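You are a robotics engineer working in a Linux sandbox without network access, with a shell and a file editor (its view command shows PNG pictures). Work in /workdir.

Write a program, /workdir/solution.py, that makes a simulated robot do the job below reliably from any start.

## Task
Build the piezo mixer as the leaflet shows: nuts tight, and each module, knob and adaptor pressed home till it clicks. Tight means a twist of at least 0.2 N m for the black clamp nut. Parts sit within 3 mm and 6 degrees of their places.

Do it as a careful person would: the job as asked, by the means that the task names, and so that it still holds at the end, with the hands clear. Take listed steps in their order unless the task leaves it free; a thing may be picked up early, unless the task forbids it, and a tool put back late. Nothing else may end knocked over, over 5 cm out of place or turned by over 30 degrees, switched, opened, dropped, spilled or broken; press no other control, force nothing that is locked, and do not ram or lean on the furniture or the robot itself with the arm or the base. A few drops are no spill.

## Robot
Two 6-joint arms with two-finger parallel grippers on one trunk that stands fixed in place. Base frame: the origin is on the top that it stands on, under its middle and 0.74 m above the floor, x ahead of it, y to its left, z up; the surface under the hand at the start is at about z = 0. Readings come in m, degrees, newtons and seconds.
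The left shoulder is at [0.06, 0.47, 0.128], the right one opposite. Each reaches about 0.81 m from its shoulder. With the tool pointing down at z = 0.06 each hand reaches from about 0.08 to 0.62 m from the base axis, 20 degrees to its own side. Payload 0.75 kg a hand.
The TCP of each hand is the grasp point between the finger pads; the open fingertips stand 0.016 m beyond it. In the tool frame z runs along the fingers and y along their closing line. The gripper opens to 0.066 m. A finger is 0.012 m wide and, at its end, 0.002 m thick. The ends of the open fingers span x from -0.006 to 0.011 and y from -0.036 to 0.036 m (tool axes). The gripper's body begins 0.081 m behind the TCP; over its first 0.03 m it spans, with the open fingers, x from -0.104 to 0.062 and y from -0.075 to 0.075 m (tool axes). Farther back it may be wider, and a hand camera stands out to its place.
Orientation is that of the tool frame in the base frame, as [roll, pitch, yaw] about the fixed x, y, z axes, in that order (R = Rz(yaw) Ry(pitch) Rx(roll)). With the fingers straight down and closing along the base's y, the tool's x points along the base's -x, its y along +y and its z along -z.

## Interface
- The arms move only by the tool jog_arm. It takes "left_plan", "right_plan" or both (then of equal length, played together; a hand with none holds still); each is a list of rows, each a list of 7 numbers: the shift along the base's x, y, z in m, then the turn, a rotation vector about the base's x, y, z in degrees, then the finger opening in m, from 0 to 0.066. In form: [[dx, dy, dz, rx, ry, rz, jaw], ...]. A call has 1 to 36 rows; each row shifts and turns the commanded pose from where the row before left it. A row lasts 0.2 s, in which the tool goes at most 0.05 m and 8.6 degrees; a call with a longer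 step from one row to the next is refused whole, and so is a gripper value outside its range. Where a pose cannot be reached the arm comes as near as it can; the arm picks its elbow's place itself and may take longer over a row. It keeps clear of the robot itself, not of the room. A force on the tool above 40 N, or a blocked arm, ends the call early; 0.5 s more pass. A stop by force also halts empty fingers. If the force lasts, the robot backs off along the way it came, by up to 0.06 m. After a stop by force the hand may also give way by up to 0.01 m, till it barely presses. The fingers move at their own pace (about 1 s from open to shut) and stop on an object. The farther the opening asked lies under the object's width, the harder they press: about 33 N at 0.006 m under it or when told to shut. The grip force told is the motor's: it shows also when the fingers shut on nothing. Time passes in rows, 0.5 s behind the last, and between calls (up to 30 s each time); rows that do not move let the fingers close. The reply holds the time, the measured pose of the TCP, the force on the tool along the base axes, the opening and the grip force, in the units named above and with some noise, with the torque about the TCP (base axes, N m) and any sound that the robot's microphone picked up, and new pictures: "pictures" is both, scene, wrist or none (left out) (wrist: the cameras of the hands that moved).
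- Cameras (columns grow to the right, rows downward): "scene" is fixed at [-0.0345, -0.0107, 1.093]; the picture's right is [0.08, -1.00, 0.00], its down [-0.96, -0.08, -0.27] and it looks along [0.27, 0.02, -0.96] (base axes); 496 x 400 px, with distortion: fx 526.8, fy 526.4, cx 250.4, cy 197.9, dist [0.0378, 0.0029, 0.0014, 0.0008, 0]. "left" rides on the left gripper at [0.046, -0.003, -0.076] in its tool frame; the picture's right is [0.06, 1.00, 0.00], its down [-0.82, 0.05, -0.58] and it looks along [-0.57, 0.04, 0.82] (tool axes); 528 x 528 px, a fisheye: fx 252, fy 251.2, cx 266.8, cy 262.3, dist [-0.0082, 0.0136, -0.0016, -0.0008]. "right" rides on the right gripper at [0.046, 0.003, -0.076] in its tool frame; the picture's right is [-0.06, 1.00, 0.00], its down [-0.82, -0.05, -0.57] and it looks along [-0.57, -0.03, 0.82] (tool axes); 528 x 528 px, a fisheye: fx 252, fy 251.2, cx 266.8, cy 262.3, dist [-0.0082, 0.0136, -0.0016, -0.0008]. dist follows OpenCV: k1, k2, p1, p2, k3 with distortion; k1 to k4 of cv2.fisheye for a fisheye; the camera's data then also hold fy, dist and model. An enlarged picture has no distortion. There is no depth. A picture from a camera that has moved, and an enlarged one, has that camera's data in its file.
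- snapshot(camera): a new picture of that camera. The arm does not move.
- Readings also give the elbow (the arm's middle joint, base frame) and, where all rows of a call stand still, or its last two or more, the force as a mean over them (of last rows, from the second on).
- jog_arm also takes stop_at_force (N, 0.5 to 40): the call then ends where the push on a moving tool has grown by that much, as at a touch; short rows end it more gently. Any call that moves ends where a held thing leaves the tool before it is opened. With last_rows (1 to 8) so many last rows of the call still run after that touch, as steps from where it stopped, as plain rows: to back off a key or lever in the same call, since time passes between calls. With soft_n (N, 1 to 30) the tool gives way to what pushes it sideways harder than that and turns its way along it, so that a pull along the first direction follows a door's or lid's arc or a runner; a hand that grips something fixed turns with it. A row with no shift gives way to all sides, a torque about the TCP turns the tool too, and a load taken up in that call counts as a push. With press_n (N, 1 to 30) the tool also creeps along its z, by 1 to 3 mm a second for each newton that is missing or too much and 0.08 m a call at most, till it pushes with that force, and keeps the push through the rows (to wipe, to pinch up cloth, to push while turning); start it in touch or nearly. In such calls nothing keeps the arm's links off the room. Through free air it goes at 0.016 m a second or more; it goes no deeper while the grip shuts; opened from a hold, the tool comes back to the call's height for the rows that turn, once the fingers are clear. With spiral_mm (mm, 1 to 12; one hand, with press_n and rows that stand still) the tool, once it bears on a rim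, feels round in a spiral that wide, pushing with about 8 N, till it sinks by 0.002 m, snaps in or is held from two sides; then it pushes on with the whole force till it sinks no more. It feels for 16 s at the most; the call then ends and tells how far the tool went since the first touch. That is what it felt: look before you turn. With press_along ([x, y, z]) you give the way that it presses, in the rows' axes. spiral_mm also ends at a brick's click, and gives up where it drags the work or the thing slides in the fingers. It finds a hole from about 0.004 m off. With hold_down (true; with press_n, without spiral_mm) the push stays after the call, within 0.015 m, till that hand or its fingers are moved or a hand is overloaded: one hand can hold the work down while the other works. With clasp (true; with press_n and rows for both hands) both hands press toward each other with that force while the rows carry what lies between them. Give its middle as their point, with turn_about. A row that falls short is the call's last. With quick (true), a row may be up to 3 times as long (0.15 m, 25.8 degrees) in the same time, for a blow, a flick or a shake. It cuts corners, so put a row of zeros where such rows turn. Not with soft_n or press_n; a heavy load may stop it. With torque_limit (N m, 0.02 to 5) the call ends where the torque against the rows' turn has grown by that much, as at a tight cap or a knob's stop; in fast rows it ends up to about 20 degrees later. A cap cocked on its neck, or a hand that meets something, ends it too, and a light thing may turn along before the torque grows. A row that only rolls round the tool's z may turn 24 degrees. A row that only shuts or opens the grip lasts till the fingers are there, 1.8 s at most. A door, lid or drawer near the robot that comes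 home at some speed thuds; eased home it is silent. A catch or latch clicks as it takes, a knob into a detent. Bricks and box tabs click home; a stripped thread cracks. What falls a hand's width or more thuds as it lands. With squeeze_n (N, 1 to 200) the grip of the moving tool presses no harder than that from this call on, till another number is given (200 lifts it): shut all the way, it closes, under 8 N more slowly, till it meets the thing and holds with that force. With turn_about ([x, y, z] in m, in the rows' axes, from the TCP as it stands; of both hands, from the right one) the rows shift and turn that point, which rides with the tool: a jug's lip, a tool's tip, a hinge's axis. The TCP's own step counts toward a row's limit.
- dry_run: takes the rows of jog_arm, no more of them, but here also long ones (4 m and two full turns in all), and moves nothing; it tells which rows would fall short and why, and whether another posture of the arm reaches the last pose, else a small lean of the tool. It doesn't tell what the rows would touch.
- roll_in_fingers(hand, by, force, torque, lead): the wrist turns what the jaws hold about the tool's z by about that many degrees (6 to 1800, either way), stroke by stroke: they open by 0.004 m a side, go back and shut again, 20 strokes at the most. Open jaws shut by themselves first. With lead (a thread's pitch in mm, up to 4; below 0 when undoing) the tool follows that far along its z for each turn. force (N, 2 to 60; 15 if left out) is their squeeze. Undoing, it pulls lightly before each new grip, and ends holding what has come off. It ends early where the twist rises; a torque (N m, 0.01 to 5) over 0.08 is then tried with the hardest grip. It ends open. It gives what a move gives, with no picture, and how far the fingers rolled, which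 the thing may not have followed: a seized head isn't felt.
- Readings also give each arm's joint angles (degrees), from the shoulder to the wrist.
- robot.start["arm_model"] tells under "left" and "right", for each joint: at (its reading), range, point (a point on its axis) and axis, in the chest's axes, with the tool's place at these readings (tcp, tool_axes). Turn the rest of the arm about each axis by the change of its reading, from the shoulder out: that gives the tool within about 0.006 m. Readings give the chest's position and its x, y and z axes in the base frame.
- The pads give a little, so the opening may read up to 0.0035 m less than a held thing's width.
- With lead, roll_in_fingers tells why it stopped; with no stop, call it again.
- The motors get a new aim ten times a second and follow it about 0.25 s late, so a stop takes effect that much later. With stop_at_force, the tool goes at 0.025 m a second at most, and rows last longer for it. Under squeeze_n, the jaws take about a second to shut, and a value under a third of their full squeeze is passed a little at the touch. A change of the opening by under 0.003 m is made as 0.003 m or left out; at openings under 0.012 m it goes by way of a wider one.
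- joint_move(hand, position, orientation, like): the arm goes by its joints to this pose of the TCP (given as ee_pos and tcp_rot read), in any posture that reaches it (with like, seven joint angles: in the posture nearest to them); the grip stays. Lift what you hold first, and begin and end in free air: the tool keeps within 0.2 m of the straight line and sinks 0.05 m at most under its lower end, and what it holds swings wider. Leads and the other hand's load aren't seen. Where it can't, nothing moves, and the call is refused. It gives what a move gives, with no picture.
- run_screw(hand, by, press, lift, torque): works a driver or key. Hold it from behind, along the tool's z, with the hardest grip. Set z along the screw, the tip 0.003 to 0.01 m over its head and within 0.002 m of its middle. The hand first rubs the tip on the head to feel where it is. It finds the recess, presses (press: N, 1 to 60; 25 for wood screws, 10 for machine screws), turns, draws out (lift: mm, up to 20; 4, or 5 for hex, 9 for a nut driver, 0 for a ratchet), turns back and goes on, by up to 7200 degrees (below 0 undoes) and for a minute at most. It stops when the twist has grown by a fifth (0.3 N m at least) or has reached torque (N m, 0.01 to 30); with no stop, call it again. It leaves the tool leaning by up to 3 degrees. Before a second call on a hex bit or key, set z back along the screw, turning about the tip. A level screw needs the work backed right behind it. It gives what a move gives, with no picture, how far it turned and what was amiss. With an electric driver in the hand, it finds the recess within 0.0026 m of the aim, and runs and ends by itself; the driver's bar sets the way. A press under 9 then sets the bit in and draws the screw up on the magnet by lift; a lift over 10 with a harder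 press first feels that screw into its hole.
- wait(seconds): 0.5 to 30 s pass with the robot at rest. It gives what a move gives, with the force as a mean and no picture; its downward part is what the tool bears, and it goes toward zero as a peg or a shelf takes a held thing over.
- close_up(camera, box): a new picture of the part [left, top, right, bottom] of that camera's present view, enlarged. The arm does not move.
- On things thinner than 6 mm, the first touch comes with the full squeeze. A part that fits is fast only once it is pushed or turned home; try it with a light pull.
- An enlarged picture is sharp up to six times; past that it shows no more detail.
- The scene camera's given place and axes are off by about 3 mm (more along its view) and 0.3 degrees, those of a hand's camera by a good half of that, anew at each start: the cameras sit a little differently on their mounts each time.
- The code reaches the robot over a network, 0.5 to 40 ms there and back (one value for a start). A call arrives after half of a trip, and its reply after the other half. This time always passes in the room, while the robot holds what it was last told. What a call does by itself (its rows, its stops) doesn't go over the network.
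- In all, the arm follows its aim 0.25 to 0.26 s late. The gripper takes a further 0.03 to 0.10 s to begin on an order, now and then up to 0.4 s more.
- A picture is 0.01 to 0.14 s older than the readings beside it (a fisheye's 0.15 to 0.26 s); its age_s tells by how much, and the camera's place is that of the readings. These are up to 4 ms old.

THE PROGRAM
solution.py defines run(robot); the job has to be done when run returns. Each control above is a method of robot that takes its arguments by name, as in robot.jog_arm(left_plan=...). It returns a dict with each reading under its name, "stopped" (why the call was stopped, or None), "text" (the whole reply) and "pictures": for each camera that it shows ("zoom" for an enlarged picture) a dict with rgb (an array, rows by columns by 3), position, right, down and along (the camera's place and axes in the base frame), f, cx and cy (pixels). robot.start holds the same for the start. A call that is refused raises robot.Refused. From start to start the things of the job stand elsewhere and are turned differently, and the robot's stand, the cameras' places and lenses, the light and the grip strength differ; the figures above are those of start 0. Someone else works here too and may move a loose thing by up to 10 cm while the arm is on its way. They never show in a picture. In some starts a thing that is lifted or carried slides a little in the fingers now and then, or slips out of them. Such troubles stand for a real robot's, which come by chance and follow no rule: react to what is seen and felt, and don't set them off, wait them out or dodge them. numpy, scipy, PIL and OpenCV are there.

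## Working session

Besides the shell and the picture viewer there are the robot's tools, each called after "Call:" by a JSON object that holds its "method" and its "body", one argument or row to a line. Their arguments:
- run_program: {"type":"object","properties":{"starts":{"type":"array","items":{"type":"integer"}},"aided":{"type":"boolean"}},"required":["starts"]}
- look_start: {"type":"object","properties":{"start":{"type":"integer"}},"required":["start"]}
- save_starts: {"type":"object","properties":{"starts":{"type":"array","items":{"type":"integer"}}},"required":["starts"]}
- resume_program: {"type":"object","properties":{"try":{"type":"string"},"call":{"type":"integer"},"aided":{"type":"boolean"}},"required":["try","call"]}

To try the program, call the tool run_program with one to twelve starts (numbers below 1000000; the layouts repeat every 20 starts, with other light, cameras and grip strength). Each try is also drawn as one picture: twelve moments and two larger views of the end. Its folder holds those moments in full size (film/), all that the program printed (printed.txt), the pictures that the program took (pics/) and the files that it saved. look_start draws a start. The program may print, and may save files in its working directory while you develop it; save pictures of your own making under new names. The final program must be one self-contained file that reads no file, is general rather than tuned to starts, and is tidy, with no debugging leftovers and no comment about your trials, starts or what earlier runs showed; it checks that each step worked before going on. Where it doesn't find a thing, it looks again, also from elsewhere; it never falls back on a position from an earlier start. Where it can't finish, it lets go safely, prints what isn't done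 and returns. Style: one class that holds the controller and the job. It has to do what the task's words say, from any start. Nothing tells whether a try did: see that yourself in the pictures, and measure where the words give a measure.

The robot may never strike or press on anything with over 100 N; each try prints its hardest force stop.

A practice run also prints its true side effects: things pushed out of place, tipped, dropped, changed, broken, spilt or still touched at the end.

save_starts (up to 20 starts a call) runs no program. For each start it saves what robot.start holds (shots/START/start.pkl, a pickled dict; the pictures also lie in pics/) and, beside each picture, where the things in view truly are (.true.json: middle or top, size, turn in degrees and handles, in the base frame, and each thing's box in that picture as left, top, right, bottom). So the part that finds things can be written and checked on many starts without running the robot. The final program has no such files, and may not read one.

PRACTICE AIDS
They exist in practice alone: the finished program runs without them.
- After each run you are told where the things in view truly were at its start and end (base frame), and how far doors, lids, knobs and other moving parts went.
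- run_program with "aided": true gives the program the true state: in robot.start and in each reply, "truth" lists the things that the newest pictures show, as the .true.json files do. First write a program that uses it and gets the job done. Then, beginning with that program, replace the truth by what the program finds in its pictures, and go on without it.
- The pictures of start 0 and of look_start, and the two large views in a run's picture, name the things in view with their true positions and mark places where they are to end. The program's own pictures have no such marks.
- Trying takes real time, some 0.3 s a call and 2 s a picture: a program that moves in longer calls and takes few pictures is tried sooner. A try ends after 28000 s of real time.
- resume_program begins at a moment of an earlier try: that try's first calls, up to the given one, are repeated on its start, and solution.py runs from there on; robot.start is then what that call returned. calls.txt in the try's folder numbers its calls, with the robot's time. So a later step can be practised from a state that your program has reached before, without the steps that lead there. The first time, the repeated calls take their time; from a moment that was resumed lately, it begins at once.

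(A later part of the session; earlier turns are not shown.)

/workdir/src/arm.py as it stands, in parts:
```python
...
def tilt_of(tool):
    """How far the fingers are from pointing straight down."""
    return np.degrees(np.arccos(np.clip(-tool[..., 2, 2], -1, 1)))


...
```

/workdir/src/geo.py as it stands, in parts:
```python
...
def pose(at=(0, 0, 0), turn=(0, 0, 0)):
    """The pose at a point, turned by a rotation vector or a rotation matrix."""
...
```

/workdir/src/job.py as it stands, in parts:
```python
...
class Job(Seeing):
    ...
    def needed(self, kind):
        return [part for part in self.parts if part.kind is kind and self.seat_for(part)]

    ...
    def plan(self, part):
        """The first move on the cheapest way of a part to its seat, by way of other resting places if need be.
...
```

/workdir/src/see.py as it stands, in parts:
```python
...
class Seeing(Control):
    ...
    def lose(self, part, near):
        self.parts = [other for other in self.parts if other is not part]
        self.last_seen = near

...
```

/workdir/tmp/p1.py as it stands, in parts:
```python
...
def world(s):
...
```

```bash
cd /workdir; cat src/ctl.py
```

```text
from parts import *
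#--
class Setback(Exception):
    """A step did not work out; the job goes on from what is then seen."""


class Control:
    def __init__(self, robot):
        self.robot = robot
        self.arms = {side: arm_of(robot.start, side) for side in ("left", "right")}
        self.console = self.mat = self.leaflet = self.rack = None
        self.built = CONSOLE   # the console with all that has been fitted to it
        self.parts = []        # the loose parts that have been found
        self.unfilled = {kind.name: dict(kind.seats) for kind in STEPS}
        self.clicked = False
        self.last_seen = np.zeros(3)

    # ------------------------------------------------------------ what stands where

    def things(self, but=None):
        """Shape and pose of all that is known to stand on the table."""
        fixtures = [(self.built, self.console), (RACK, self.rack), (MAT, self.mat), (WALL, self.mat),
                    (LEAFLET, self.leaflet), (POLE, pose()),
                    *((ARM_BASE, pose(arm.shoulder * (1, 1, 0))) for arm in self.arms.values())]
        loose = [(part.kind.shape, part.pose) for part in self.parts if part is not but]
        return [(solid, frame) for solid, frame in fixtures + loose if frame is not None]

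    def room(self, arm, tool, things, jaw=None):
        """How much room the hand, its load and the forearm have at a pose."""
        hand = hand_balls(round(jaw or (arm.gap if arm.held else arm.jaw)))
        _, elbow, wrist, _ = links(arm, joints(arm, tool))
        balls = [np.column_stack([carry(tool, hand[:, :3]), hand[:, 3]]),
                 np.column_stack([np.linspace(wrist[:3, 3], elbow[:3, 3], 8), np.full(8, 50)])]
        if arm.held and not jaw:
            points = carry(tool @ inverse(arm.hold), arm.held.kind.rough.edges[:, :3])
            balls.append(np.column_stack([points, np.zeros(len(points))]))
        balls = np.vstack(balls)
        return clearance(balls, things, min(30, (balls[:, 2] - balls[:, 3]).min()))

    # ------------------------------------------------------------ moving

    def call(self, control, **arguments):
        reply = getattr(self.robot, control)(**arguments)
        for side, arm in self.arms.items():
            if side + "_ee_pos" in reply:
                arm.read = read_pose(reply, side)
                arm.pose = true_pose(arm, arm.read, arm.error)
                arm.gap = 1000 * reply[side + "_finger_gap"]
                arm.force = np.array(reply[side + "_force"])
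        self.clicked |= "snap" in reply["text"] or "click" in reply["text"]
        return reply

    def command_for(self, arm, q):
        """The command under which the soft arm rests at given true joint angles."""
        read = links(arm, q - arm.error[:6])[3]
        return pose(read[:3, 3] + arm.sag[0], read[:3, :3] @ arm.sag[1])

    def send(self, arm, aims, **options):
        """Run the commanded pose through a list of poses, one row each."""
        for first in range(0, len(aims), 36):
            rows = []
            for aim in aims[first:first + 36]:
                turn = turn_of(aim @ inverse(arm.aim))
                rows.append([*((aim[:3, 3] - arm.aim[:3, 3]) / 1000).tolist(), *turn.tolist(), arm.jaw / 1000])
                arm.aim = aim
            reply = self.call("jog_arm", **{arm.side + "_plan": rows}, **options)
            trouble = reply["stopped"] or "out of reach" in reply["text"] and "out of reach"
            if trouble or "press_n" in options:
                arm.aim = self.command_for(arm, joints(arm, arm.pose))
            if arm.held and (arm.gap < arm.held.width - 5 or "left the tool" in str(trouble)):
                part, arm.held = arm.held, None
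                self.lose(part, arm.pose[:3, 3])
                raise Setback(f"the {part.kind.name} slipped out of the {arm.side} hand")
            if trouble and "spiral_mm" not in options:
                raise Setback(f"the {arm.side} hand stopped: {trouble}")
        return reply

    def follow(self, arm, path, hold=1, learn=True, **options):
        """Lead the joints along a path, making up for their friction."""
        path = np.vstack([joints(arm, arm.pose), path])
        steps = np.diff(path, axis=0)
        leads = FRICTION * np.clip(steps * len(steps) / FINEST, -1, 1) ** 3
        wanted = [path[0] + leads[0], *(path[1:] + leads), *[path[-1] + leads[-1]] * hold, path[-1]]
        reply = self.send(arm, [self.command_for(arm, q) for q in wanted], **options)
        if learn:
            arm.sag = arm.aim[:3, 3] - arm.read[:3, 3], arm.read[:3, :3].T @ arm.aim[:3, :3]
        return reply

    def glide(self, arm, goal, pace=12.0, **options):
        """Move straight to a pose."""
        way = offset(arm.pose, goal)
        count = int(max(np.linalg.norm(way[:3]) / pace, np.linalg.norm(way[3:]) / 5)) + 1
        return self.follow(arm, [joints(arm, p) for p in between(arm.pose, goal, count)], **options)

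    def settle(self, arm, goal, within=(0.7, 0.7, 1.5), tries=5):
        for _ in range(tries):
            miss = offset(goal, arm.pose)
            if np.all(np.abs(miss[:3]) < within) and np.abs(miss[3:]).max() < 0.7:
                return True
            self.glide(arm, goal)
        return False

    def route(self, arm, goal):
        """A joint path to a pose that keeps clear of everything, rising and drawing in as far as it has to."""
        if slack(arm, goal) < -2:
            raise Setback(f"the {arm.side} hand cannot reach that far")
        things = self.things(arm.held)
        ends = [arm.pose, goal]
        tight = [min(self.room(arm, end, things) - 3, 20) for end in ends]
        for rise, draw in ((0, 0), (40, 0), (40, 25), (90, 0), (90, 50), (60, 120), (140, 100), (100, 220), (200, 200)):
            bends = [shifted(end, rise * Z - unit((end[:3, 3] - arm.shoulder) * (1, 1, 0))
                             * np.clip(np.hypot(*(end[:2, 3] - arm.shoulder[:2])) - 260, 0, draw)) for end in ends]
            if rise and min(slack(arm, bend) for bend in bends) < -3:
                continue
            stops = [joints(arm, stop) for stop in (ends[0], *bends, ends[1])]
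            path = np.vstack([np.linspace(a, b, 1 + int(np.ceil(np.abs(b - a) @ STRIDE)))[1:]
                              for a, b in zip(stops, stops[1:])])
            tools = [links(arm, q)[3] for q in path]
            if all(self.room(arm, tool, things) >= min(20, *(
                    least + 0.15 * np.linalg.norm(tool[:3, 3] - end[:3, 3]) for least, end in zip(tight, ends)))
                   for tool in tools):
                return path
        raise Setback(f"the {arm.side} hand has no free way")

    def travel(self, arm, goal):
        """Take a hand through free air to a pose, after parking the other one."""
        for other in self.arms.values():
            if other is not arm and not other.parked:
                self.park(other)
        arm.parked = False
        self.follow(arm, self.route(arm, goal))

    def park(self, arm):
        self.follow(arm, self.route(arm, hand_pose(arm.shoulder + (220, -60 * arm.sign, 110), -15 * arm.sign)))
        arm.parked = True

    def set_jaw(self, arm, opening, **options):
        arm.jaw = float(np.clip(opening, 0, OPEN))
        return self.send(arm, [arm.aim], **options)

    # ------------------------------------------------------------ pictures

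    def picture(self, arm, points=None, margin=1.15):
        """A picture from a hand's camera: all of it, or enlarged around some points."""
        if points is None:
            view = view_of(self.call("snapshot", camera=arm.side)["pictures"][arm.side])
        else:
            size = arm.lens.size
            pixels = project(arm.lens, carry(inverse(arm.pose @ arm.mount), points))
            low, high = np.clip([pixels.min(axis=0), pixels.max(axis=0)], 0, size)
            half = size / 2 * np.clip((margin * (high - low) / size).max(), 1 / 6, 0.6)
            middle = np.clip((low + high) / 2, half, size - half)
            box = np.round(np.r_[middle - half, middle + half]).astype(int).tolist()
            view = view_of(self.call("close_up", camera=arm.side, box=box)["pictures"]["zoom"])
        view.given = view.pose
        view.pose = true_camera(arm, arm.read, view.given, arm.error)
        view.others = [(finger_shape(arm.gap), arm.pose)]
        return view

    def view_from_above(self, arm, target, away, yaw=0.0, lean=0.0):
        """Bring a hand's camera over a point, tipping the hand as far as reach and room require."""
        across = np.cross(unit((target - arm.shoulder) * (1, 1, 0)), Z)
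        for tip, nearer in sorted(itertools.product((0, 6, 12, 18, 24, 32, -10, -20), (1, 0.85)),
                                  key=lambda way: abs(way[0]) - 100 * way[1]):
            tool = pose(turn=tip * across) @ hand_pose((0, 0, 0), yaw, lean)
            tool = shifted(tool, target - away * nearer * tool[:3, 2] - (tool @ arm.mount)[:3, 3])
            if slack(arm, tool) > 4 and self.room(arm, tool, self.things(arm.held)) > 20:
                self.travel(arm, tool)
                return True
        return False

    def search(self, view, solid, guesses, reach, spread, others=(), keep=6):
        """Slide a shape over a picture from each guess, by up to reach mm, and fit it at the best places."""
        back = inverse(view.pose)
        others = [*view.others, *others]
        pixels = reach * view.focal[0] / np.linalg.norm((back @ guesses[0])[:3, 3])
        shrink = max(1, round(pixels / 16))
        found = [(score, view.pose @ frame, guess) for guess in guesses for score, frame in slide_edges(
            view, solid, back @ guess, [(s, back @ f) for s, f in others], pixels, shrink)]
        found.sort(key=lambda item: -item[0])
        reaches = np.geomspace(2 + 3 * shrink, 2, 7)
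        fits = [fit_edges([(view, others)], solid, level(view, frame, guess), spread, reaches, guess)
                for _, frame, guess in found[:keep]]
        return max(fits, key=lambda fit: fit.score, default=NO_FIT)

    def solve_arms(self):
        """The joint offsets and the console's pose that explain best where the cameras saw the console."""
        arms = list(self.arms.values())
        sigma = np.r_[np.tile([1, 1, 1, 3, 2, 3, 1.7, 1.7, 1.7, 0.2, 0.2, 0.2], 2), 50, 50, 0.3, 0.05, 0.05, 10]
        guess = pose((*self.console[:2, 3], CONSOLE_TOP), heading(self.console[:3, 0]) * Z)

        def residuals(x):
            console = guess @ pose(x[24:27], x[27:])
            misses = [offset(true_camera(arm, read, read, x[12 * i:12 * i + 12]), console @ tool)
                      / np.repeat([0.4, 0.13], 3) for i, arm in enumerate(arms) for read, tool in arm.fixes]
            return np.concatenate([x / sigma, *(miss / (1 + miss @ miss / 40) ** 0.25 for miss in misses)])

        x = least_squares(residuals, np.r_[arms[0].error, arms[1].error, np.zeros(6)], x_scale=sigma, max_nfev=10).x
        self.console = guess @ pose(x[24:27], x[27:])
        for i, arm in enumerate(arms):
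            arm.error = x[12 * i:12 * i + 12]
            arm.pose = true_pose(arm, arm.read, arm.error)

    def find_console(self, arm):
        """Look for the console all over the middle of the table."""
        for x, y in ((320, 50), (260, 120), (380, 120)):
            self.view_from_above(arm, np.array([x, y * arm.sign, CONSOLE_TOP]), 290, -15 * arm.sign)
            guesses = [pose((x + dx, dy, CONSOLE_TOP), yaw * Z)
                       for dx in (0, -70, 70) for dy in (0, -80, 80) for yaw in range(-30, 31, 5)]
            fit = self.search(self.picture(arm), ROUGH_CONSOLE, guesses, 45, [60, 60, 15, 5, 5, 6], keep=10)
            if fit.share > 0.7:
                return fit.pose
        raise Setback("the console is not to be seen")

    def calibrate(self, arm):
        """Learn where a hand truly is by looking at the console from several sides."""
        self.console = self.find_console(arm)
        for yaw, lean, y, away in ((0, 10, 40, 240), (-110, -10, 40, 190), (-20, 28, 70, 180), (80, 10, 50, 180),
                                   (130, 22, 70, 180), (-30, -18, 0, 180), (-70, 15, 80, 170), (30, 0, 90, 170)):
            target = carry(self.console, (-10, y * arm.sign, 0))
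            if len(arm.fixes) >= 6 or not self.view_from_above(arm, target, away, yaw * arm.sign, lean):
                continue
            view = self.picture(arm, target + [(x, y, 0) for x in (-65, 70) for y in (-80, 80)], 1.0)
            fit = self.search(view, self.built, [self.console @ pose(turn=turn * Z) for turn in (0, -2, 2)], 16,
                              [20] * 3 + [8] * 3)
            self.log('cal', view, fit)
            if fit.share > 0.7:
                arm.fixes.append((arm.read, inverse(fit.pose) @ view.pose @ inverse(view.given) @ arm.read))
                self.solve_arms()
                self.mat = self.console @ pose((-10, 0, MAT_TOP - CONSOLE_TOP))
                self.leaflet = self.mat @ pose((172, 0, -MAT_TOP), 25 * Y)
        if len(arm.fixes) < 4:
            raise Setback(f"the {arm.side} camera did not see the console well enough")

    def log(self, *a): pass
```

```bash
cd /workdir; cat src/see.py
```

```text
from ctl import *
#--
class Seeing(Control):

    # ------------------------------------------------------------ finding the parts

    def ground(self, start, direction):
        """Where a ray first meets the table or something fixed on it."""
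        fixed = [(self.built, self.console), (MAT, self.mat)]
        hits = [cast(solid, carry(inverse(frame), start), direction[None] @ frame[:3, :3]).min()
                for solid, frame in fixed]
        return start + direction * min(*hits, start[2] / max(-direction[2], 1e-3))

    def in_the_way(self, view, at, but=None):
        """The things around a point that may hide what lies there."""
        return view.others + [(solid, frame) for solid, frame in self.things(but) if solid is not MAT
                              and distance(solid, carry(inverse(frame), [at]))[0] < 90]

    def identify(self, view, at, kind, reach, but=None, guesses=()):
        """The best fit of a part of some kind, however it lies, near a point."""
        others = self.in_the_way(view, at, but)
        floors = {round(self.ground(at + (dx, dy, 100), -Z)[2]) for dx in (-6, 6) for dy in (-6, 6)}
        lies = [shifted(lie, (*at[:2], floor)) for floor in {min(floors), max(floors)} for lie in kind.lies]
        fits = []
        for group in (lies, guesses):
            rough = self.search(view, kind.rough, group, reach, [60, 60, 4, 12, 12, 12], others, 8) if group else NO_FIT
            if rough.share:
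                fits.append(fit_edges([(view, others)], kind.shape, rough.pose, [5, 5, 3, 8, 8, 8], (4, 3, 2, 2)))
        return max(fits, key=lambda fit: fit.score, default=NO_FIT)

    def note_colour(self, part, view):
        others = self.in_the_way(view, part.pose[:3, 3], part)
        if part.kind.painted:
            tint = tint_of(painted_pixels(view, part.kind.shape, part.pose, part.kind.painted, others))
            part.tint = np.maximum(part.tint, tint)

    def add_part(self, kind, fit, view):
        """Enter a part that was seen, unless a better find takes up its place."""
        middle = carry(fit.pose, [kind.shape.middle])
        rivals = [part for part in self.parts if distance(part.kind.shape, carry(inverse(part.pose), middle))[0] < 2
                  or distance(kind.shape, carry(inverse(fit.pose) @ part.pose, [part.kind.shape.middle]))[0] < 2]
        if all(part.score < fit.score for part in rivals):
            part = SimpleNamespace(kind=kind, pose=fit.pose, score=fit.score, tint=np.zeros(4), misses=0, width=0)
            self.parts = [other for other in self.parts if not any(other is rival for rival in rivals)] + [part]
            self.note_colour(part, view)
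            self.log('found', view, fit, part)

    def lose(self, part, near):
        self.parts = [other for other in self.parts if other is not part]
        self.last_seen = near

    def scan(self, arm, kinds, on_console=False):
        """Look closely at everything in a camera's view that is not accounted for."""
        view = self.picture(arm)
        skip = (MAT, self.built) if on_console else (MAT,)
        things = lambda: [thing for thing in self.things() if not any(thing[0] is solid for solid in skip)]
        corners = corner_map(view, free_mask(view, things(), 5) * free_mask(view, view.others, 2), 5)
        for _ in range(40):
            row, column = np.unravel_index(corners.argmax(), corners.shape)
            if corners[row, column] < 0.13:
                break
            cv2.circle(corners, (int(column), int(row)), 12, 0, -1)
            at = self.ground(view.pose[:3, 3], view.pose[:3, :3] @ rays(view, (column, row))[0])
            if not -90 < at[0] < 700 or abs(at[1]) > 570:
                continue
            size = max(kind.shape.radius for kind in kinds)
            near = self.picture(arm, at + (10 + 1.5 * size) * np.array([X, -X, Y, -Y]), 1.0)
            fits = [(self.identify(near, at, kind, 5 + 0.75 * kind.shape.radius), kind) for kind in kinds]
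            fit, kind = max(fits, key=lambda item: item[0].score * (item[0].share > 0.6))
            self.log('peak', near, fit, fits)
            if fit.share > 0.6 and fit.score > 1.2 * kind.shape.radius:
                self.add_part(kind, fit, near)
                corners *= free_mask(view, [(kind.shape, fit.pose)], 10)

    def survey_middle(self, arm):
        """Find the leaflet, the bar and the rack with its adaptors, which are laid out around the console."""
        self.view_from_above(arm, carry(self.console, (20, 0, -30)), 320)
        view = self.picture(arm)
        turned = lambda frame: [pose(frame[:3, 3], yaw * Z) @ pose(turn=frame[:3, :3]) for yaw in (0, -3, 3, -6, 6)]
        fit = self.search(view, LEAFLET, turned(self.leaflet), 30, [20, 20, 1, 0.3, 3, 3])
        self.log('leaflet', view, fit)
        if fit.share > 0.6:
            self.leaflet = fit.pose
        for x, solid in ((124, BAR.shape), (-125, RACK)):
            guess = self.console @ pose((x, 0, -17.5 if x > 0 else -7.5))
            self.view_from_above(arm, guess[:3, 3], 230, 0)
            view = self.picture(arm, carry(guess, solid.edges[:, :3]), 1.25)
            fit = self.search(view, solid, turned(guess), 25, [30, 30, 1, 0.5, 0.5, 4], [(self.built, self.console)])
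            self.log('middle', view, fit)
            if solid is RACK:
                self.rack = fit.pose if fit.share > 0.5 else guess
                for y in RACK_HOLES:
                    self.add_part(ADAPTOR, SimpleNamespace(pose=self.rack @ pose(y * Y), score=0, share=0), view)
            elif fit.share > 0.6:
                self.add_part(BAR, fit, view)

    def stations(self, wide):
        """The places over which the cameras are held to search the table, and by which hand."""
        far = self.mat[0, 3] + 170
        rows = [(x, 280) for x in np.linspace(100, far, 3)]
        if wide:
            rows = [(x, y) for x in np.linspace(60, far + 60, 4) for y in (110, 400)]
        return [(arm, np.array([x, y * arm.sign, 10])) for arm in self.arms.values() for x, y in rows]

    def survey(self):
        for arm in self.arms.values():
            self.calibrate(arm)
        self.survey_middle(arm)
        for arm, place in self.stations(False)[::-1]:
            if self.view_from_above(arm, place, 330):
                self.scan(arm, (MODULE, KNOB, NUT))

    def hunt(self, kind):
        """Search until a part of some kind that is still needed turns up, beginning where one was last seen."""
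        near = self.last_seen * (1, 1, 0) + 10 * Z
        nearest = min(self.arms.values(), key=lambda arm: np.linalg.norm(arm.shoulder - near))
        by_distance = lambda places: sorted(places, key=lambda place: np.linalg.norm(place[1] - near))
        for arm, place in [(nearest, near), *by_distance(self.stations(False)), *by_distance(self.stations(True))]:
            if self.view_from_above(arm, place, 300):
                for on_console in (False, True)[:1 + (np.linalg.norm(place - self.console[:3, 3]) < 220)]:
                    self.scan(arm, (kind,), on_console)
                    if self.needed(kind):
                        return
        raise Setback(f"no {kind.name} is to be found")

    # ------------------------------------------------------------ looking closely

    def details(self, arm, kind, frame, margin=1.3):
        """Enlarged pictures of a part; of a long one, its ends and its middle."""
        points = carry(frame, kind.rough.edges[:, :3])
        if kind is not BAR:
            return [self.picture(arm, points, margin)]
        pieces = [points[np.abs(kind.rough.edges[:, 1] - y) < 30] for y in (-100, 0, 100)]
        camera = inverse(arm.pose @ arm.mount)
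        return [self.picture(arm, piece, margin) for piece in pieces
                if in_picture(arm.lens, project(arm.lens, carry(camera, piece)), 12).mean() > 0.3]

    def refine(self, views, solid, start, spread, reach, but=None):
        """Fit a shape near a pose. Bevels give false fits along the line of sight, so it is tried at three depths."""
        sights = [(view, self.in_the_way(view, start[:3, 3], but)) for view in views]
        ray = carry(start, solid.middle) - views[-1].pose[:3, 3]
        pixels = reach * views[-1].focal[0] / np.linalg.norm(ray)
        fit = fit_edges(sights, solid, start, spread, np.geomspace(max(pixels, 4), 2.5, 6))
        return max([fit] + [fit_edges(sights, solid, shifted(fit.pose, depth * unit(ray)), spread, (5, 4, 3, 2.5), start)
                            for depth in (-2, 2)], key=lambda fit: fit.score)

    def inspect(self, arm, part, yaw):
        """Look at a part from above to learn whether it is still there and how it lies."""
        kind = part.kind
        at = carry(part.pose, kind.shape.middle)
        away = 150 + 0.8 * kind.shape.radius
        if not any(self.view_from_above(arm, at, away * farther, yaw + turn)
                   for farther in (1, 1.5) for turn in (0, 45, -45, 90, -90)):
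            raise Setback(f"the {kind.name} cannot be looked at")
        view = self.picture(arm, at + (kind.shape.radius + 15) * np.array([X, -X, Y, -Y]), 1.0)
        guesses = [part.pose, part.pose @ pose(turn=180 * Z)][:1 + (kind is MODULE)]
        fit = self.identify(view, at, kind, 14, part, guesses)
        self.log('inspect', view, fit, part)
        if fit.share < 0.6:
            self.lose(part, at)
            raise Setback(f"the {kind.name} is no longer where it was")
        part.pose, part.score = fit.pose, fit.score
        self.note_colour(part, view)
        return view

    def check_hold(self, arm):
        """Learn how a held part sits in the fingers; tells whether it has slid."""
        part = arm.held
        part.pose = arm.pose @ inverse(arm.hold)
        views = self.details(arm, part.kind, part.pose, 1.5)
        still = self.refine(views, part.kind.shape, part.pose, [1, 1, 1, 0.7, 0.7, 0.7], 1.5, part)
        moved = self.refine(views, part.kind.shape, part.pose, [6, 6, 6, 12, 12, 12], 4, part)
        fit = moved if moved.score > 1.15 * still.score else still
        self.log('held', views[-1], fit, part, still, moved)
        if fit.share < 0.5:
            return True
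        change = offset(part.pose, fit.pose)
        part.pose, arm.hold = fit.pose, inverse(fit.pose) @ arm.pose
        self.note_colour(part, views[-1])
        return np.abs(change).max() > 3

    def check_console(self, arm, seat):
        """Learn where the console stands as this hand sees it from here."""
        at = carry(self.console, seat[:3, 3] * (1, 1, 0))
        view = self.picture(arm, at + [(x, y, 0) for x in (-50, 50) for y in (-50, 50)], 1.0)
        others = view.others + [(part.kind.shape, part.pose) for part in self.parts]
        local = joined(shape(1, rings=[(0, 0, 0.1, -1)]), self.built, -seat[:3, 3])
        fit = fit_edges([(view, others)], local, self.console @ seat, [3, 3, 1.5, 0.3, 0.3, 1])
        self.log('console', view, fit, local, others)
        if fit.share < 0.6:
            self.console = self.find_console(arm)
            raise Setback("the console was not where it had been")
        self.console = fit.pose @ inverse(seat)
```

```bash
cd /workdir; cat src/job.py; cat tmp/p1.py
```

```text
from see import *
#--
class Job(Seeing):

    # ------------------------------------------------------------ planning

    def seat_for(self, part):
        """The name of the empty seat that a part belongs in, if there is one."""
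        seats = self.unfilled[part.kind.name]
        if part.kind.painted:
            return colour_of(part.tint) if colour_of(part.tint) in seats else None
        return min(seats, key=lambda name: np.linalg.norm((self.console @ seats[name] - part.pose)[:2, 3]), default=None)

    def needed(self, kind):
        return [part for part in self.parts if part.kind is kind and self.seat_for(part)]

    def entered(self, part):
        """Whether a part already sits in or on its seat."""
        miss = offset(self.console @ part.kind.seats[self.seat_for(part)], part.pose)
        return (np.hypot(*miss[:2]) < 3.5 and -4 < miss[2] < part.kind.entry - 2
                and angle_between(part.pose[:3, 2], Z) < 12)

    def spots(self):
        """Level places at which a part may be set down."""
        on_mat = [(x, y * side, 0) for side in (1, -1) for x, y in (
            (-112, 125), (-112, 170), (-112, 225), (-50, 180), (-50, 250), (15, 190), (15, 260), (80, 200), (80, 270))]
        on_table = [(-215, y, -MAT_TOP) for y in (0, 50, -50, 110, -110, 180, -180)]
        return carry(self.mat, on_mat + on_table)

    def plan(self, part):
        """The first move on the cheapest way of a part to its seat, by way of other resting places if need be.

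        Costs are kept for each rest, spin of the part, arm and grip. They begin as a matter of reach;
        room is checked only for those that the cheapest way would use, until one way has passed.
        """
        kind, arms, things = part.kind, list(self.arms.values()), self.things(part)
        if kind.round:
            part.pose = part.pose @ pose(turn=(heading(part.pose[2, :2]) - 90) * Z)
        holder = next((arm for arm in arms if arm.held is part), None)
        holds, widths = kind.holds, kind.widths
        if holder:
            holder.hold = inverse(part.pose) @ holder.pose
            holds, widths = np.array([holder.hold, *holds]), [part.width, *widths]
        seat = self.seat_for(part)
        rests = np.array([part.pose, self.console @ kind.seats[seat] if seat else part.pose,
                          *(shifted(rest, spot) for spot in self.spots() for rest in kind.rests)])
        tools = rests[:, None, None] @ kind.spins[:, None] @ holds
        cost = np.stack([strain(arm, tools) for arm in arms], axis=2)
        cost[1] += ((tilt_of(tools[1]) / (1 if kind is NUT else 8)) ** 2)[:, None]
        cost[2:] += np.where(rests[2:, 2, 2] > 0.9, 0, 5)[:, None, None, None]
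        checked = np.zeros(cost.shape, bool)
        if holder:
            cost[0] = np.inf
            cost[0, 0, int(holder is arms[1]), 0], checked[0] = 0, True
            cost[1, :, :, 0] += 0 if seat and part.misses < 2 else np.inf
        while True:
            way = cheapest_way(cost.min(axis=1).reshape(len(rests), -1), 12)
            if not way:
                return None
            total, ends = way
            ends = [(rest, cost[rest, :, hold // len(holds), hold % len(holds)].argmin(), *divmod(hold, len(holds)))
                    for rest, hold in ends]
            end = next((end for end in ends if not checked[end]), None)
            if end is None:
                (_, spin, side, grip), (rest, last_spin, _, _) = ends[:2]
                return SimpleNamespace(cost=total, arm=arms[side], hold=kind.spins[spin] @ holds[grip], width=widths[grip],
                                       goal=rests[rest] @ kind.spins[last_spin], seat=seat if rest == 1 else None)
            rest, spin, side, grip = end
            checked[end] = True
            outline = carry(rests[rest], kind.rough.edges[:, :3])
            if rest > 1 and clearance(np.column_stack([outline, np.zeros(len(outline))]),
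                                      [thing for thing in things if thing[0] is not MAT]) < 14:
                cost[rest] = np.inf
                continue
            tool = tools[rest, spin, grip]
            room = min(self.room(arms[side], near, things, widths[grip] + SPARE) for near in (
                tool, shifted(tool, 25 * Z), *(tool @ pose(-back * Z) for back in (12, 28, APPROACH))))
            cost[end] += (max(7 - room, 0) / 2.5) ** 2 if room > 0 else np.inf

    # ------------------------------------------------------------ handling

    def choose(self, kind):
        """The part of a kind that is easiest to fit next, and its first move."""
        if not self.needed(kind):
            self.hunt(kind)
        moves = [(move, part) for part in self.needed(kind) for move in [self.plan(part)] if move]
        if not moves:
            for part in self.needed(kind):
                self.lose(part, part.pose[:3, 3])
            raise Setback(f"no hand can get at a {kind.name}")
        return min(moves, key=lambda item: item[0].cost)

    def take(self, kind):
        """Grip a part; it is lifted unless it already sits at its seat."""
        move, part = self.choose(kind)
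        self.set_jaw(move.arm, OPEN)
        looker = move.arm
        above = self.inspect(looker, part, heading(-(part.pose @ move.hold)[:3, 0]))
        move = self.seat_for(part) and self.plan(part)
        if not move:
            raise Setback(f"the {kind.name} is not as it had seemed")
        arm = move.arm
        self.log('move', None, move, part)
        self.set_jaw(arm, move.width + SPARE)
        self.travel(arm, part.pose @ move.hold @ pose(-APPROACH * Z))
        views = self.details(arm, kind, part.pose)
        fit = self.refine([above] * (arm is looker) + views, kind.shape, part.pose, [4, 4, 3, 5, 5, 5], 3, part)
        fit = self.refine(views, kind.shape, fit.pose, [1, 1, 0.7, 0.7, 0.7, 1], 1, part)
        self.log('near', views[-1], fit, part)
        if fit.share < 0.55:
            raise Setback(f"the {kind.name} is not as it had seemed")
        part.pose = fit.pose
        self.note_colour(part, views[-1])
        tool = part.pose @ move.hold
        self.glide(arm, tool @ pose(-18 * Z))
        self.settle(arm, tool @ pose(-18 * Z), (1, 1, 1.5), 3)
        self.glide(arm, tool, 4, learn=False)
        self.log('at', None, offset(tool, arm.pose), arm)
        self.set_jaw(arm, 0)
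        self.log('shut', None, offset(tool, arm.pose), arm)
        if not -4 < arm.gap - move.width < 2:
            raise Setback(f"the fingers did not close on the {kind.name}")
        grasped = inverse(arm.pose) @ part.pose
        off_centre = carry(grasped, carry(move.hold, (2.5, 0, 11)))[1]
        arm.held, arm.hold, part.width = part, inverse(shifted(grasped, -off_centre * Y)), move.width
        part.misses = 0
        if not self.entered(part):
            self.glide(arm, shifted(arm.pose, LIFT * Z), 5)
            self.check_hold(arm)
        return arm

    def release(self, arm):
        """Open the fingers and draw them back."""
        part, arm.held = arm.held, None
        part.pose = arm.pose @ inverse(arm.hold)
        self.set_jaw(arm, part.width + SPARE)
        self.glide(arm, arm.pose @ pose(-APPROACH * Z), 6)

    def press(self, arm, force, rows=8, **options):
        reply = self.send(arm, [arm.aim] * rows, press_n=force, press_along=[0, 0, -1], **options)
        self.log('press', None, reply, arm, force)
        return reply

    def deliver(self, arm):
        """Take the held part to its seat, or to a place from where it can be gripped better."""
        part, kind = arm.held, arm.held.kind
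        part.pose = arm.pose @ inverse(arm.hold)
        if self.seat_for(part) and self.entered(part):
            return self.send_home(arm, self.seat_for(part))
        move = self.plan(part)
        if not move:
            raise Setback(f"there is no place for the {kind.name}")
        self.log('move', None, move, part)
        self.travel(arm, shifted(move.goal, LIFT * Z) @ arm.hold)
        if self.check_hold(arm):
            return None
        if not move.seat:
            self.glide(arm, shifted(move.goal, 10 * Z) @ arm.hold)
            self.settle(arm, shifted(move.goal, 10 * Z) @ arm.hold, (2, 2, 1.5), 2)
            self.glide(arm, shifted(move.goal, -1.5 * Z) @ arm.hold, 3, learn=False)
            self.log('down', None, offset(move.goal, arm.pose @ inverse(arm.hold)), arm)
            return self.release(arm)
        self.check_console(arm, kind.seats[move.seat])
        self.enter(arm, move)
        return self.send_home(arm, move.seat)

    def enter(self, arm, move):
        """Lower the held part into the mouth of its seat."""
        part, kind = arm.held, arm.held.kind
        seat = kind.seats[move.seat]
        spin = min(kind.spins, key=lambda spin: np.abs(offset(self.console @ seat @ spin, move.goal)[3:]).sum())
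        over = lambda height: self.console @ seat @ pose(height * Z) @ spin @ arm.hold
        height = lambda: offset(self.console @ seat, arm.pose @ inverse(arm.hold))[2]
        self.glide(arm, over(kind.entry + 6))
        self.settle(arm, over(kind.entry + 6))
        self.check_hold(arm)
        self.check_console(arm, seat)
        self.settle(arm, over(kind.entry + 5), (0.4, 0.4, 2), 6)
        self.log('over', None, offset(over(kind.entry + 5), arm.pose), arm)
        self.glide(arm, over(kind.entry - 5), 2, learn=False)
        self.log('in', None, offset(over(kind.entry - 5), arm.pose), arm)
        if height() > kind.entry - 2.5:
            self.press(arm, 9, spiral_mm=3)
        if height() > kind.entry - 2.5:
            part.misses += 1
            self.glide(arm, over(LIFT), 5)
            raise Setback(f"the {kind.name} did not go in")
        if height() > 11:
            self.glide(arm, over(9), 3, learn=False)
            self.log('deep', None, offset(over(9), arm.pose), arm)

    def send_home(self, arm, name):
        """Press or screw the held part home, let go of it and see whether it sits right."""
        part, kind = arm.held, arm.held.kind
        seat = kind.seats[name]
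        self.clicked = False
        self.press(arm, kind.push, soft_n=2)
        self.log('home', None, offset(self.console @ seat, arm.pose @ inverse(arm.hold)), arm)
        self.press(arm, 2, soft_n=2)
        self.release(arm)
        self.check_console(arm, seat)
        views = self.details(arm, kind, part.pose)
        fit = self.refine(views, kind.shape, part.pose, [2, 2, 3, 2, 2, 2], 2, part)
        self.log('seated', views[-1], fit, part, offset(self.console @ seat, fit.pose))
        self.built = joined(self.built, kind.rough, seat[:3, 3])
        self.lose(part, part.pose[:3, 3])
        del self.unfilled[kind.name][name]

    def recover(self):
        """Get a hand that has met trouble back into free air."""
        for arm in self.arms.values():
            if not arm.parked and not arm.held:
                self.set_jaw(arm, max(arm.jaw, arm.gap + SPARE))
                if self.room(arm, arm.pose, self.things()) < 25:
                    self.glide(arm, arm.pose @ pose(-APPROACH * Z), 6)

    def step(self, kind):
        """Fit all parts of one kind."""
        for _ in range(8 * len(kind.seats) + 6):
            if not self.unfilled[kind.name]:
                return
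            try:
                self.deliver(next((arm for arm in self.arms.values() if arm.held), None) or self.take(kind))
            except Setback as setback:
                print(f"Trying again: {setback}.")
                self.recover()
        raise Setback(f"the {kind.name} would not go on")
import sys; sys.path.insert(0,'/workdir')
from dbg import *
from job import *
import time
class Rb: pass
def world(s):
    r=Rb(); r.start=pickle.load(open(f'/workdir/shots/{s}/start.pkl','rb')); c=Job(r)
    T=json.load(open(glob.glob(f'/workdir/shots/{s}/pics/*scene.true.json')[0])); T=T if isinstance(T,list) else T['things']
    b=1000*np.array(T[0]['centre']); c.console=pose((b[0]-124,b[1],44.5)); c.mat=c.console@pose((-10,0,-35.5)); c.leaflet=c.mat@pose((178,0,-9),25*Y); c.rack=c.console@pose((-125,0,-7.5))
    for t in T:
        K=[k for k in STEPS if k.name.split()[-1] in t['name']][0]; p=1000*np.array(t['centre']); tilt=t.get('tilt',0)
        if K is MODULE: tilt*=(-1)**(s+len(t['name']))
        F=pose(turn=(t['yaw']+90)*Z)@pose(turn=tilt*X); F=shifted(F,p-carry(F,K.shape.middle))
        if K is MODULE and tilt==0: F[2,3]+=0
        tint=np.zeros(4); col=t['name'].split()[0]
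        if col in COLOURS[:4]: tint[COLOURS.index(col)]=1
        c.parts.append(SimpleNamespace(kind=K,pose=F,tint=tint,misses=0,name=t['name'],width=0))
    return c
if __name__=='__main__':
  for s in range(20):
    c=world(s); out=[]; t0=time.time()
    for K in STEPS:
        while c.needed(K):
            ms=[(m,p) for p in c.needed(K) for m in [c.plan(p)] if m]
            if not ms: out.append('FAIL '+str([p.name for p in c.needed(K)])); break
            m,p=min(ms,key=lambda x:x[0].cost); o=f'{p.name[0]}{K.name.split()[-1][0].upper()}'
            while True:
                o+=f'{m.arm.side[0]}{tilt_of(p.pose@m.hold):.0f}'
                if m.seat: break
                o+='_' if m.goal[2,2]>.9 else '~'; p.pose=m.goal; m=c.plan(p)
            out.append(o+(f'({m.cost:.0f})' if m.cost>22 else '')); c.built=joined(c.built,K.rough,K.seats[m.seat][:3,3]); c.lose(p,0); del c.unfilled[K.name][m.seat]
    print(s,' '.join(out),round(time.time()-t0))
```

```bash
cd /workdir; cat harness.py; cat data.py; cat m.py; cat dbg.py; cat t_data.py; ls runs tmp
```

```text
import sys; sys.path.insert(0,'/workdir/src')
import pickle, re, numpy as np, cv2
from geo import *
np.set_printoptions(precision=2,suppress=True,linewidth=200)
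class Tap:
    def __init__(s,robot,n=0): s._r=robot; s.n=n; s.start=robot.start; s.Refused=robot.Refused; s.loud=False; s.last=None
    def __getattr__(s,name):
        f=getattr(s._r,name)
        def g(**k):
            r=f(**k); s.n+=1; s.last=r
            if s.loud and name!='close_up' or r.get('stopped') or 'heard' in r['text'] or 'out of reach' in r['text']: print(f'[{s.n}]',name,{a:b for a,b in k.items() if 'plan' not in a},brief(r))
            return r
        return g
def brief(r):
    return ' | '.join(l for l in r['text'].split('\n') if not re.match(r'(left|right)(_| joints allow)|chest|t:|pictures|truth',l))[:700]
def save(c,name):
    r=c.robot; c.robot=None; pickle.dump((r.n,c),open(f'ck_{name}.pkl','wb')); c.robot=r; print('checkpoint',name,r.n)
def load(robot,path,cls):
    n,c=pickle.load(open('/workdir/runs/'+path,'rb')); c.__class__=cls; c.robot=Tap(robot,n); return c
def truth(robot,name):
    t=robot.start['truth']; t=t if isinstance(t,list) else t['things']
    return [x for x in t if name in x['name']]
count=[0]
def show(view,items,tag=''):
    im=view.rgb.copy(); back=inverse(view.pose)
    for k,(solid,frame,others) in enumerate(items):
        e=visible_edges(view,solid,back@frame,[(s,back@f) for s,f in others])
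        if len(e):
            for p in project(view,carry(back@frame,e[:,:3])): cv2.circle(im,tuple(int(round(x*16)) for x in p),14,[(255,0,255),(255,128,0),(0,255,255)][k%3],-1,cv2.LINE_AA,4)
    cv2.putText(im,tag,(30,20),0,0.6,(255,0,255),2)
    cv2.imwrite(f'v{count[0]:03d}_{tag.split()[0] if tag else ""}.jpg',im[...,::-1]); count[0]+=1
import sys; sys.path.insert(0,'/workdir')
from dbg import *
from parts import *
def runs(pat='021*'):
    for f in sorted(glob.glob(f'/workdir/runs/{pat}/log.pkl')):
        d=pickle.load(open(f,'rb')); d['name']=f.split('/')[-2]
        for l in d['log']: l['view'].soft=cv2.GaussianBlur(l['view'].rgb.astype(np.float32),(0,0),.9)
        yield d
import sys,glob; sys.path.insert(0,'/workdir')
from dbg import *
d=sorted(glob.glob('/workdir/runs/'+sys.argv[1]+'*'))[-1]
f=[x for a in (sys.argv[2] if len(sys.argv)>2 else 'v*').split(',') for x in sorted(glob.glob(d+'/'+a+'.jpg')+glob.glob(d+'/'+a+'.png'))]
sl=eval('np.s_['+sys.argv[3]+']') if len(sys.argv)>3 else slice(None)
f=f[sl][:20]; n=min(len(f),4 if len(f)<=12 else 5)
mont([cv2.imread(x)[...,::-1] for x in f],n=n,scale=float(sys.argv[4]) if len(sys.argv)>4 else min(1,3/n))
print([x.split('/')[-1] for x in f])
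import sys; sys.path.insert(0,'/workdir/src')
from geo import *
import pickle
np.set_printoptions(precision=2,suppress=True,linewidth=200)
def draw(view,solid,local,others=(),im=None,col=(255,0,255)):
    if im is None: im=view.rgb.copy()
    e=visible_edges(view,solid,local,others)
    if len(e):
        for p in project(view,carry(local,e[:,:3])): cv2.circle(im,tuple(int(round(x*16)) for x in p),16,col,-1,cv2.LINE_AA,4)
    return im
def mont(a,n=4,scale=1.0,fn='/workdir/tmp/m.png',size=528):
    b=[]
    for i,z in enumerate(a):
        im=np.zeros((size,size,3),np.uint8); z=z[:size,:size]; im[:z.shape[0],:z.shape[1]]=z; cv2.putText(im,str(i),(5,20),0,0.7,(255,0,255),2); b.append(im)
    while len(b)%n: b.append(b[0]*0)
    m=np.vstack([np.hstack(b[i:i+n]) for i in range(0,len(b),n)])
    cv2.imwrite(fn,cv2.resize(m,None,fx=scale,fy=scale,interpolation=cv2.INTER_AREA)[...,::-1])
def tcp(r,h): return pose(1000*np.array(r[h+'_ee_pos']),Rotation.from_euler('xyz',r[h+'_tcp_rot'],degrees=True).as_matrix())
def calib(make,P,free,obs,reaches=(5,4,3,2,2),spread=[20]*3+[8]*3):
    """obs: list of (views, local pose). Gauss-Newton on dims with poses eliminated."""
    P=dict(P); obs=[[o[0] if isinstance(o[0],list) else [o[0]],o[1]] for o in obs]
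    for reach in reaches:
        S=make(P); H=np.zeros((len(free),)*2); g=np.zeros(len(free)); tot=[]
        Sd=[make({**P,k:P[k]+1e-4}) for k in free]
        for o in obs:
            f=fit_edges([(v,np.eye(4),()) for v in o[0]],S,o[1],spread,reaches=(reach,reach*.7)); o[1]=f.pose; loc=f.pose
            def alle(s):
                eye=inverse(loc)[:3,3]; edges=[s.edges]
                for x,y,radius,z0,z1 in s.rods:
                    away=eye[:2]-(x,y); sp=np.arccos(min(1,radius/np.linalg.norm(away)))
                    for a in np.arctan2(away[1],away[0])+np.array([-sp,sp]):
                        foot=(x+radius*np.cos(a),y+radius*np.sin(a)); edges.append(line_points((*foot,z0),(*foot,z1),s.step))
                return np.vstack(edges)
            e=alle(S); eye=inverse(loc)[:3,3]; JP=[];JD=[];G=[];C=[]
            for v in o[0]:
                ok=in_picture(v,project(v,carry(loc,e[:,:3])))&(cast(S,eye,e[:,:3]-eye,0.03).min(axis=0)>1)
                px,n=edge_pixels(v,loc,e[ok]); gap,cl=find_edges(v,px,n,reach)
                pull=np.column_stack([((project(v,carry(loc,e[ok,:3]+0.01*a))-px)*n).sum(1)/0.01 for a in (X,Y,Z)])
                JP.append(np.hstack([pull,np.radians(np.cross(e[ok,:3],pull))])); cols=[]
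                for s in Sd:
                    e2=alle(s); cols.append((pull*(e2-e)[ok,:3]).sum(1)/1e-4 if e2.shape==e.shape else np.zeros(ok.sum()))
                JD.append(np.column_stack(cols)); G.append(gap); C.append(cl)
            Jp,Jd,gap,cl=np.vstack(JP),np.vstack(JD),np.concatenate(G),np.concatenate(C)
            w=cl/(1+(gap/max(0.8,reach*.4))**2)**2
            A=Jp.T@(w[:,None]*Jp)+1e-3*np.eye(6); B=Jp.T@(w[:,None]*Jd)
            H+=Jd.T@(w[:,None]*Jd)-B.T@np.linalg.solve(A,B); g+=Jd.T@(w*gap)-B.T@np.linalg.solve(A,Jp.T@(w*gap)); tot.append(f.share)
        d=np.linalg.solve(H+np.eye(len(free))*1,g)
        for k,x in zip(free,d): P[k]+=x
    print({k:round(float(P[k]),2) for k in P},np.round(tot,2))
    return P,obs
def search(v,S,W,reach=100,shrink=4,yaws=(-5,0,5),dzs=(-8,0,8),views=None,spread=[20,20,20,8,8,8]):
    c=[]
    for yaw in yaws:
        for dz in dzs: c+=slide_edges(v,S,inverse(v.pose)@pose(W[:3,3]+[0,0,dz],(0,0,yaw))@pose(turn=W[:3,:3]),(),reach,shrink)
    c.sort(key=lambda x:-x[0])
    fs=[fit_edges([(v,np.eye(4),())],S,f,spread,reaches=(14,12,10,8,6,5,3.5,2.5,2)) for s,f in c[:8]]
    return max(fs,key=lambda f:f.count)
import json,glob
def loadview(path,arm=None):
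    from arm import true_camera,true_pose
    d=json.load(open(path[:-3]+'json')); d['rgb']=cv2.imread(path)[...,::-1].copy(); v=view_of(d); v.given=v.pose
    if arm: 
        read=v.pose@inverse(arm.mount); v.tool=true_pose(arm,read,arm.error); v.pose=true_camera(arm,read,v.given,arm.error)
    return v
import sys; sys.path.insert(0,'/workdir')
from harness import *
from ctl import *
import time
class D(Control):
    sh=[]
    def log(s,tag,v,f): s.sh.append(round(float(f.share),2))
def run(robot):
    c=D(Tap(robot)); L,R=c.arms.values(); log=[]; T=truth(robot,''); rng=np.random.default_rng(0)
    def keep(tag,v,arm): v.soft=None; v.ridges={}; log.append(dict(tag=tag,view=v,side=arm.side,read=arm.read))
    for arm in (L,R): c.calibrate(arm)
    print(c.sh,c.console[:3,3],turn_of(c.console),round(time.process_time()),[len(a.fixes) for a in (L,R)])
    for arm in (R,L):
        for x,y in ((110,270),(310,290),(500,300),(330,0)):
            assert c.view_from_above(arm,np.array([x,y*arm.sign,10]),330,0); keep('snap',c.picture(arm),arm)
            for t in T:
                p=1000*np.array(t['centre'])
                if y and 'adaptor' not in t['name'] and 'bar' not in t['name'] and p[1]*arm.sign>0 and abs(p[0]-x)<105:
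                    r=70 if 'module' in t['name'] else 35
                    keep(t['name'],c.picture(arm,p+rng.normal(size=3)*(1,1,0)*r/8+np.vstack([np.eye(3),-np.eye(3)])*r,1.0),arm)
    for a in(L,R): a.lens.soft=None
    pickle.dump(dict(log=log,console=c.console,arms=c.arms,truth=T),open('log.pkl','wb'))
runs:
002_start1
003_start7
004_start4
005_start4
006_start0
007_start10
007_start23
008_start24
009_start24
010_start1
010_start4
010_start9
011_start4
012_start4
013_start4
014_start4
015_start4
016_start4
017_start4
018_start4
019_start100
019_start105
020_start22
020_start47
021_start21
021_start25
021_start26
021_start27
021_start28
021_start30

tmp:
b1.py
c1.pkl
c1.py
c2.py
c3.py
c4.py
c5.py
e1.pkl
e1.py
e2.py
e3.py
f1.py
f2.py
g1.py
g2.py
i1.py
i2.py
j.py
k1.py
m.png
m100.png
m105.png
mont.py
mz.py
p1.py
plot.py
r1.py
r2.py
scenes0.png
scenes1.png
tr.py
v1.py
v2.py
v3.py
```

```bash
cd /workdir; cat > tmp/p2.py <<'E'
import sys; sys.path.insert(0,'/workdir/tmp')
from p1 import *
import job, cProfile
c=world(int(sys.argv[1]))
cnt=[0]
orig=job.cheapest_way
def cw(*a):
    cnt[0]+=1; return orig(*a)
job.cheapest_way=cw
for p in c.parts:
    t0=time.time(); cnt[0]=0; m=c.plan(p); print(p.name,p.pose[:3,3],round(p.pose[2,2],2),cnt[0],round(time.time()-t0,2),m and (m.arm.side,round(m.cost,1),m.seat,m.goal[:3,3],tilt_of(p.pose@m.hold)),flush=True)
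E
timeout 100 python tmp/p2.py 0
```

```text
locking bar [448.  10.  27.] 1.0 3 0.04 ('left', np.float64(14.0), 'only', array([380. ,  10. ,  59.5]), np.float64(10.000000000000012))
red module [398.91 363.89  23.99] 0.31 18 0.21 ('left', np.float64(26.4), None, array([ 98.57, 190.25,  24.4 ]), np.float64(26.999999999999996))
yellow module [ 369.5  -154.97   35.2 ] 1.0 3 0.12 ('right', np.float64(16.7), 'yellow', array([344. ,  46. ,  44.5]), np.float64(15.000000000000018))
green module [382.34 226.9   25.67] 0.21 20 0.24 ('left', np.float64(28.6), None, array([ 263.5, -170. ,   33.4]), np.float64(32.99999999999999))
blue module [ 375.12 -210.95   25.67] 0.21 23 0.27 ('right', np.float64(33.6), None, array([ 98.57, -40.25,  24.4 ]), np.float64(32.99999999999999))
white module [499.19 284.5   18.72] -0.09 3 0.11 None
red gain knob [138.31 229.92   9.  ] 0.0 63 1.05 None
yellow gain knob [209.   254.     9.07] 1.0 17 0.59 ('left', np.float64(12.6), 'yellow', array([319. ,  46. ,  48.8]), np.float64(0.0))
green gain knob [ 250.   -299.      9.08] 1.0 17 0.57 ('right', np.float64(12.6), 'green', array([319. ,  10. ,  48.8]), np.float64(8.537736462515939e-07))
blue gain knob [312.   194.     9.07] 1.0 17 0.59 ('left', np.float64(12.6), 'blue', array([319. , -26. ,  48.8]), np.float64(0.0))
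white master knob [ 253.   -378.      0.07] 1.0 18 0.58 ('right', np.float64(12.6), 'white', array([319. , -62. ,  48.8]), np.float64(0.0))
gold jack adaptor [199.   76.   36.5] 1.0 3 0.29 ('left', np.float64(12.0), 'IN 1', array([270. ,  82. ,  46.5]), np.float64(0.0))
gold jack adaptor [199.   32.   36.5] 1.0 3 0.3 ('left', np.float64(12.0), 'IN 2', array([270. ,  46. ,  46.5]), np.float64(0.0))
gold jack adaptor [199.  -12.   36.5] 1.0 3 0.28 ('right', np.float64(12.0), 'IN 4', array([270. , -26. ,  46.5]), np.float64(0.0))
gold jack adaptor [199.  -56.   36.5] 1.0 3 0.29 ('right', np.float64(12.0), 'IN 4', array([270. , -26. ,  46.5]), np.float64(0.0))
black clamp nut [ 532. -345.    0.] 1.0 14 0.1 ('right', np.float64(12.4), 'right', array([380. , -96. ,  59.5]), np.float64(0.0))
```

```bash
cd /workdir; python - <<'E'
a=open('tmp/p1.py').read()
a=a.replace("            while True:\n                o+=","            for hop in range(6):\n                o+=").replace("m=c.plan(p)\n","m=c.plan(p)\n                if not m: break\n            if not m or not m.seat: out.append('LOOP '+o); c.lose(p,0); continue\n")
a=a.replace("if c.needed(K)])); break","if c.needed(K)])); break").replace("round(time.time()-t0))","round(time.time()-t0),flush=True)")
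open('tmp/p1.py','w').write(a)
E
timeout 560 python tmp/p1.py
```

```text
0 yMr15 rMl27_l0 bMr33_r0 gMl6~l45_r0 FAIL ['white module'] lBl10 bNr0 wKr0 yKl0 gKr0 bKl0 FAIL ['red gain knob'] gAl0 gAl0 gAr0 gAl0 18
1 bMr0 gMl0 yMr10 rMl45_l0 wMl39_r0 lBl0 bNr0 rKl0 wKr0 gKr0 yKl0 bKl0 gAr0 gAl0 gAr0 gAl0 17
2 yMr0 gMl15 wMl45_r0 rMl42_l0 bMr6~r45_r0 lBr0 bNr15_r0 wKr0 gKr0 rKl0 yKl0 bKl10 gAr0 gAl0 gAl0 gAr0 19
3 yMr10 gMl15 wMl0_r0 bMr39_r0 rMl45_l0 lBr10(23) bNr0 wKr0 gKr0 rKl0 yKl0 bKl20(24) gAr0 gAl0 gAl0 gAr0 18
4 yMr0 bMr0 gMl15 wMl0_r0 rMl45_l0 lBr0 bNr0 wKr0 gKr0 rKl0 yKl0 bKl10 gAr0 gAl0 gAl0 gAr0 16
5 yMr33_r0 rMl39_l0 bMr45_r0 wMl45_r0 gMl28_r0 lBr0 bNr19 wKr0 gKr0 rKl0 yKl0 bKl10 gAr0 gAl0 gAl0 gAr0 18
6 wMl0_r0 bMr34_r0 yMr33_l0 gMl33_l10 rMl33_l0 lBl20_l10(24) bNr18 rKl0 wKr0 yKl0 gKr10 bKl10 gAr0 gAl0 gAl0 gAl0 22
7 bMr0 yMr15(22) wMl0_r0 rMl33_l0 gMl39_l10 lBl20_l10(24) bNr41 rKl0 wKr0 yKl0 gKr10 bKl10 gAr0 gAl0 gAl0 gAl0 25
8 bMr27_r0 rMl45_l0 gMl33_r0 yMr6~r45_l0 wMl6~r33_r0 lBr0 bNr19 wKr0 gKr0 yKl0 bKl10 FAIL ['red gain knob'] gAr0 gAl0 gAl0 gAr0 18
9 rMl0 gMl15 wMl45_r0 bMr33_r0 yMr6~r33_r0 lBr0 bNr0 wKr0 gKr0 rKl0 yKl0 bKl10 gAr0 gAl0 gAl0 gAr0 20
10 gMl0 yMr10 wMl15 bMr39_l0 rMl39_l0 lBl0 bNr0 rKl0 wKr0 gKr0 yKl0 bKl0 gAr0 gAl0 gAr0 gAl0 17
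11 yMr0 gMl15 wMl0_r0 rMl39_l0 bMr39_r0 lBr0 bNr0 wKr0 gKr0 rKl0 yKl0 bKl10 gAr0 gAl0 gAl0 gAr0 21
12 yMr0 gMl15 wMl0_r0 bMr39_r0 rMl39_l0 lBr0 bNr0 wKr0 gKr0 rKl0 yKl0 bKl10 gAr0 gAl0 gAl0 gAr0 19
```

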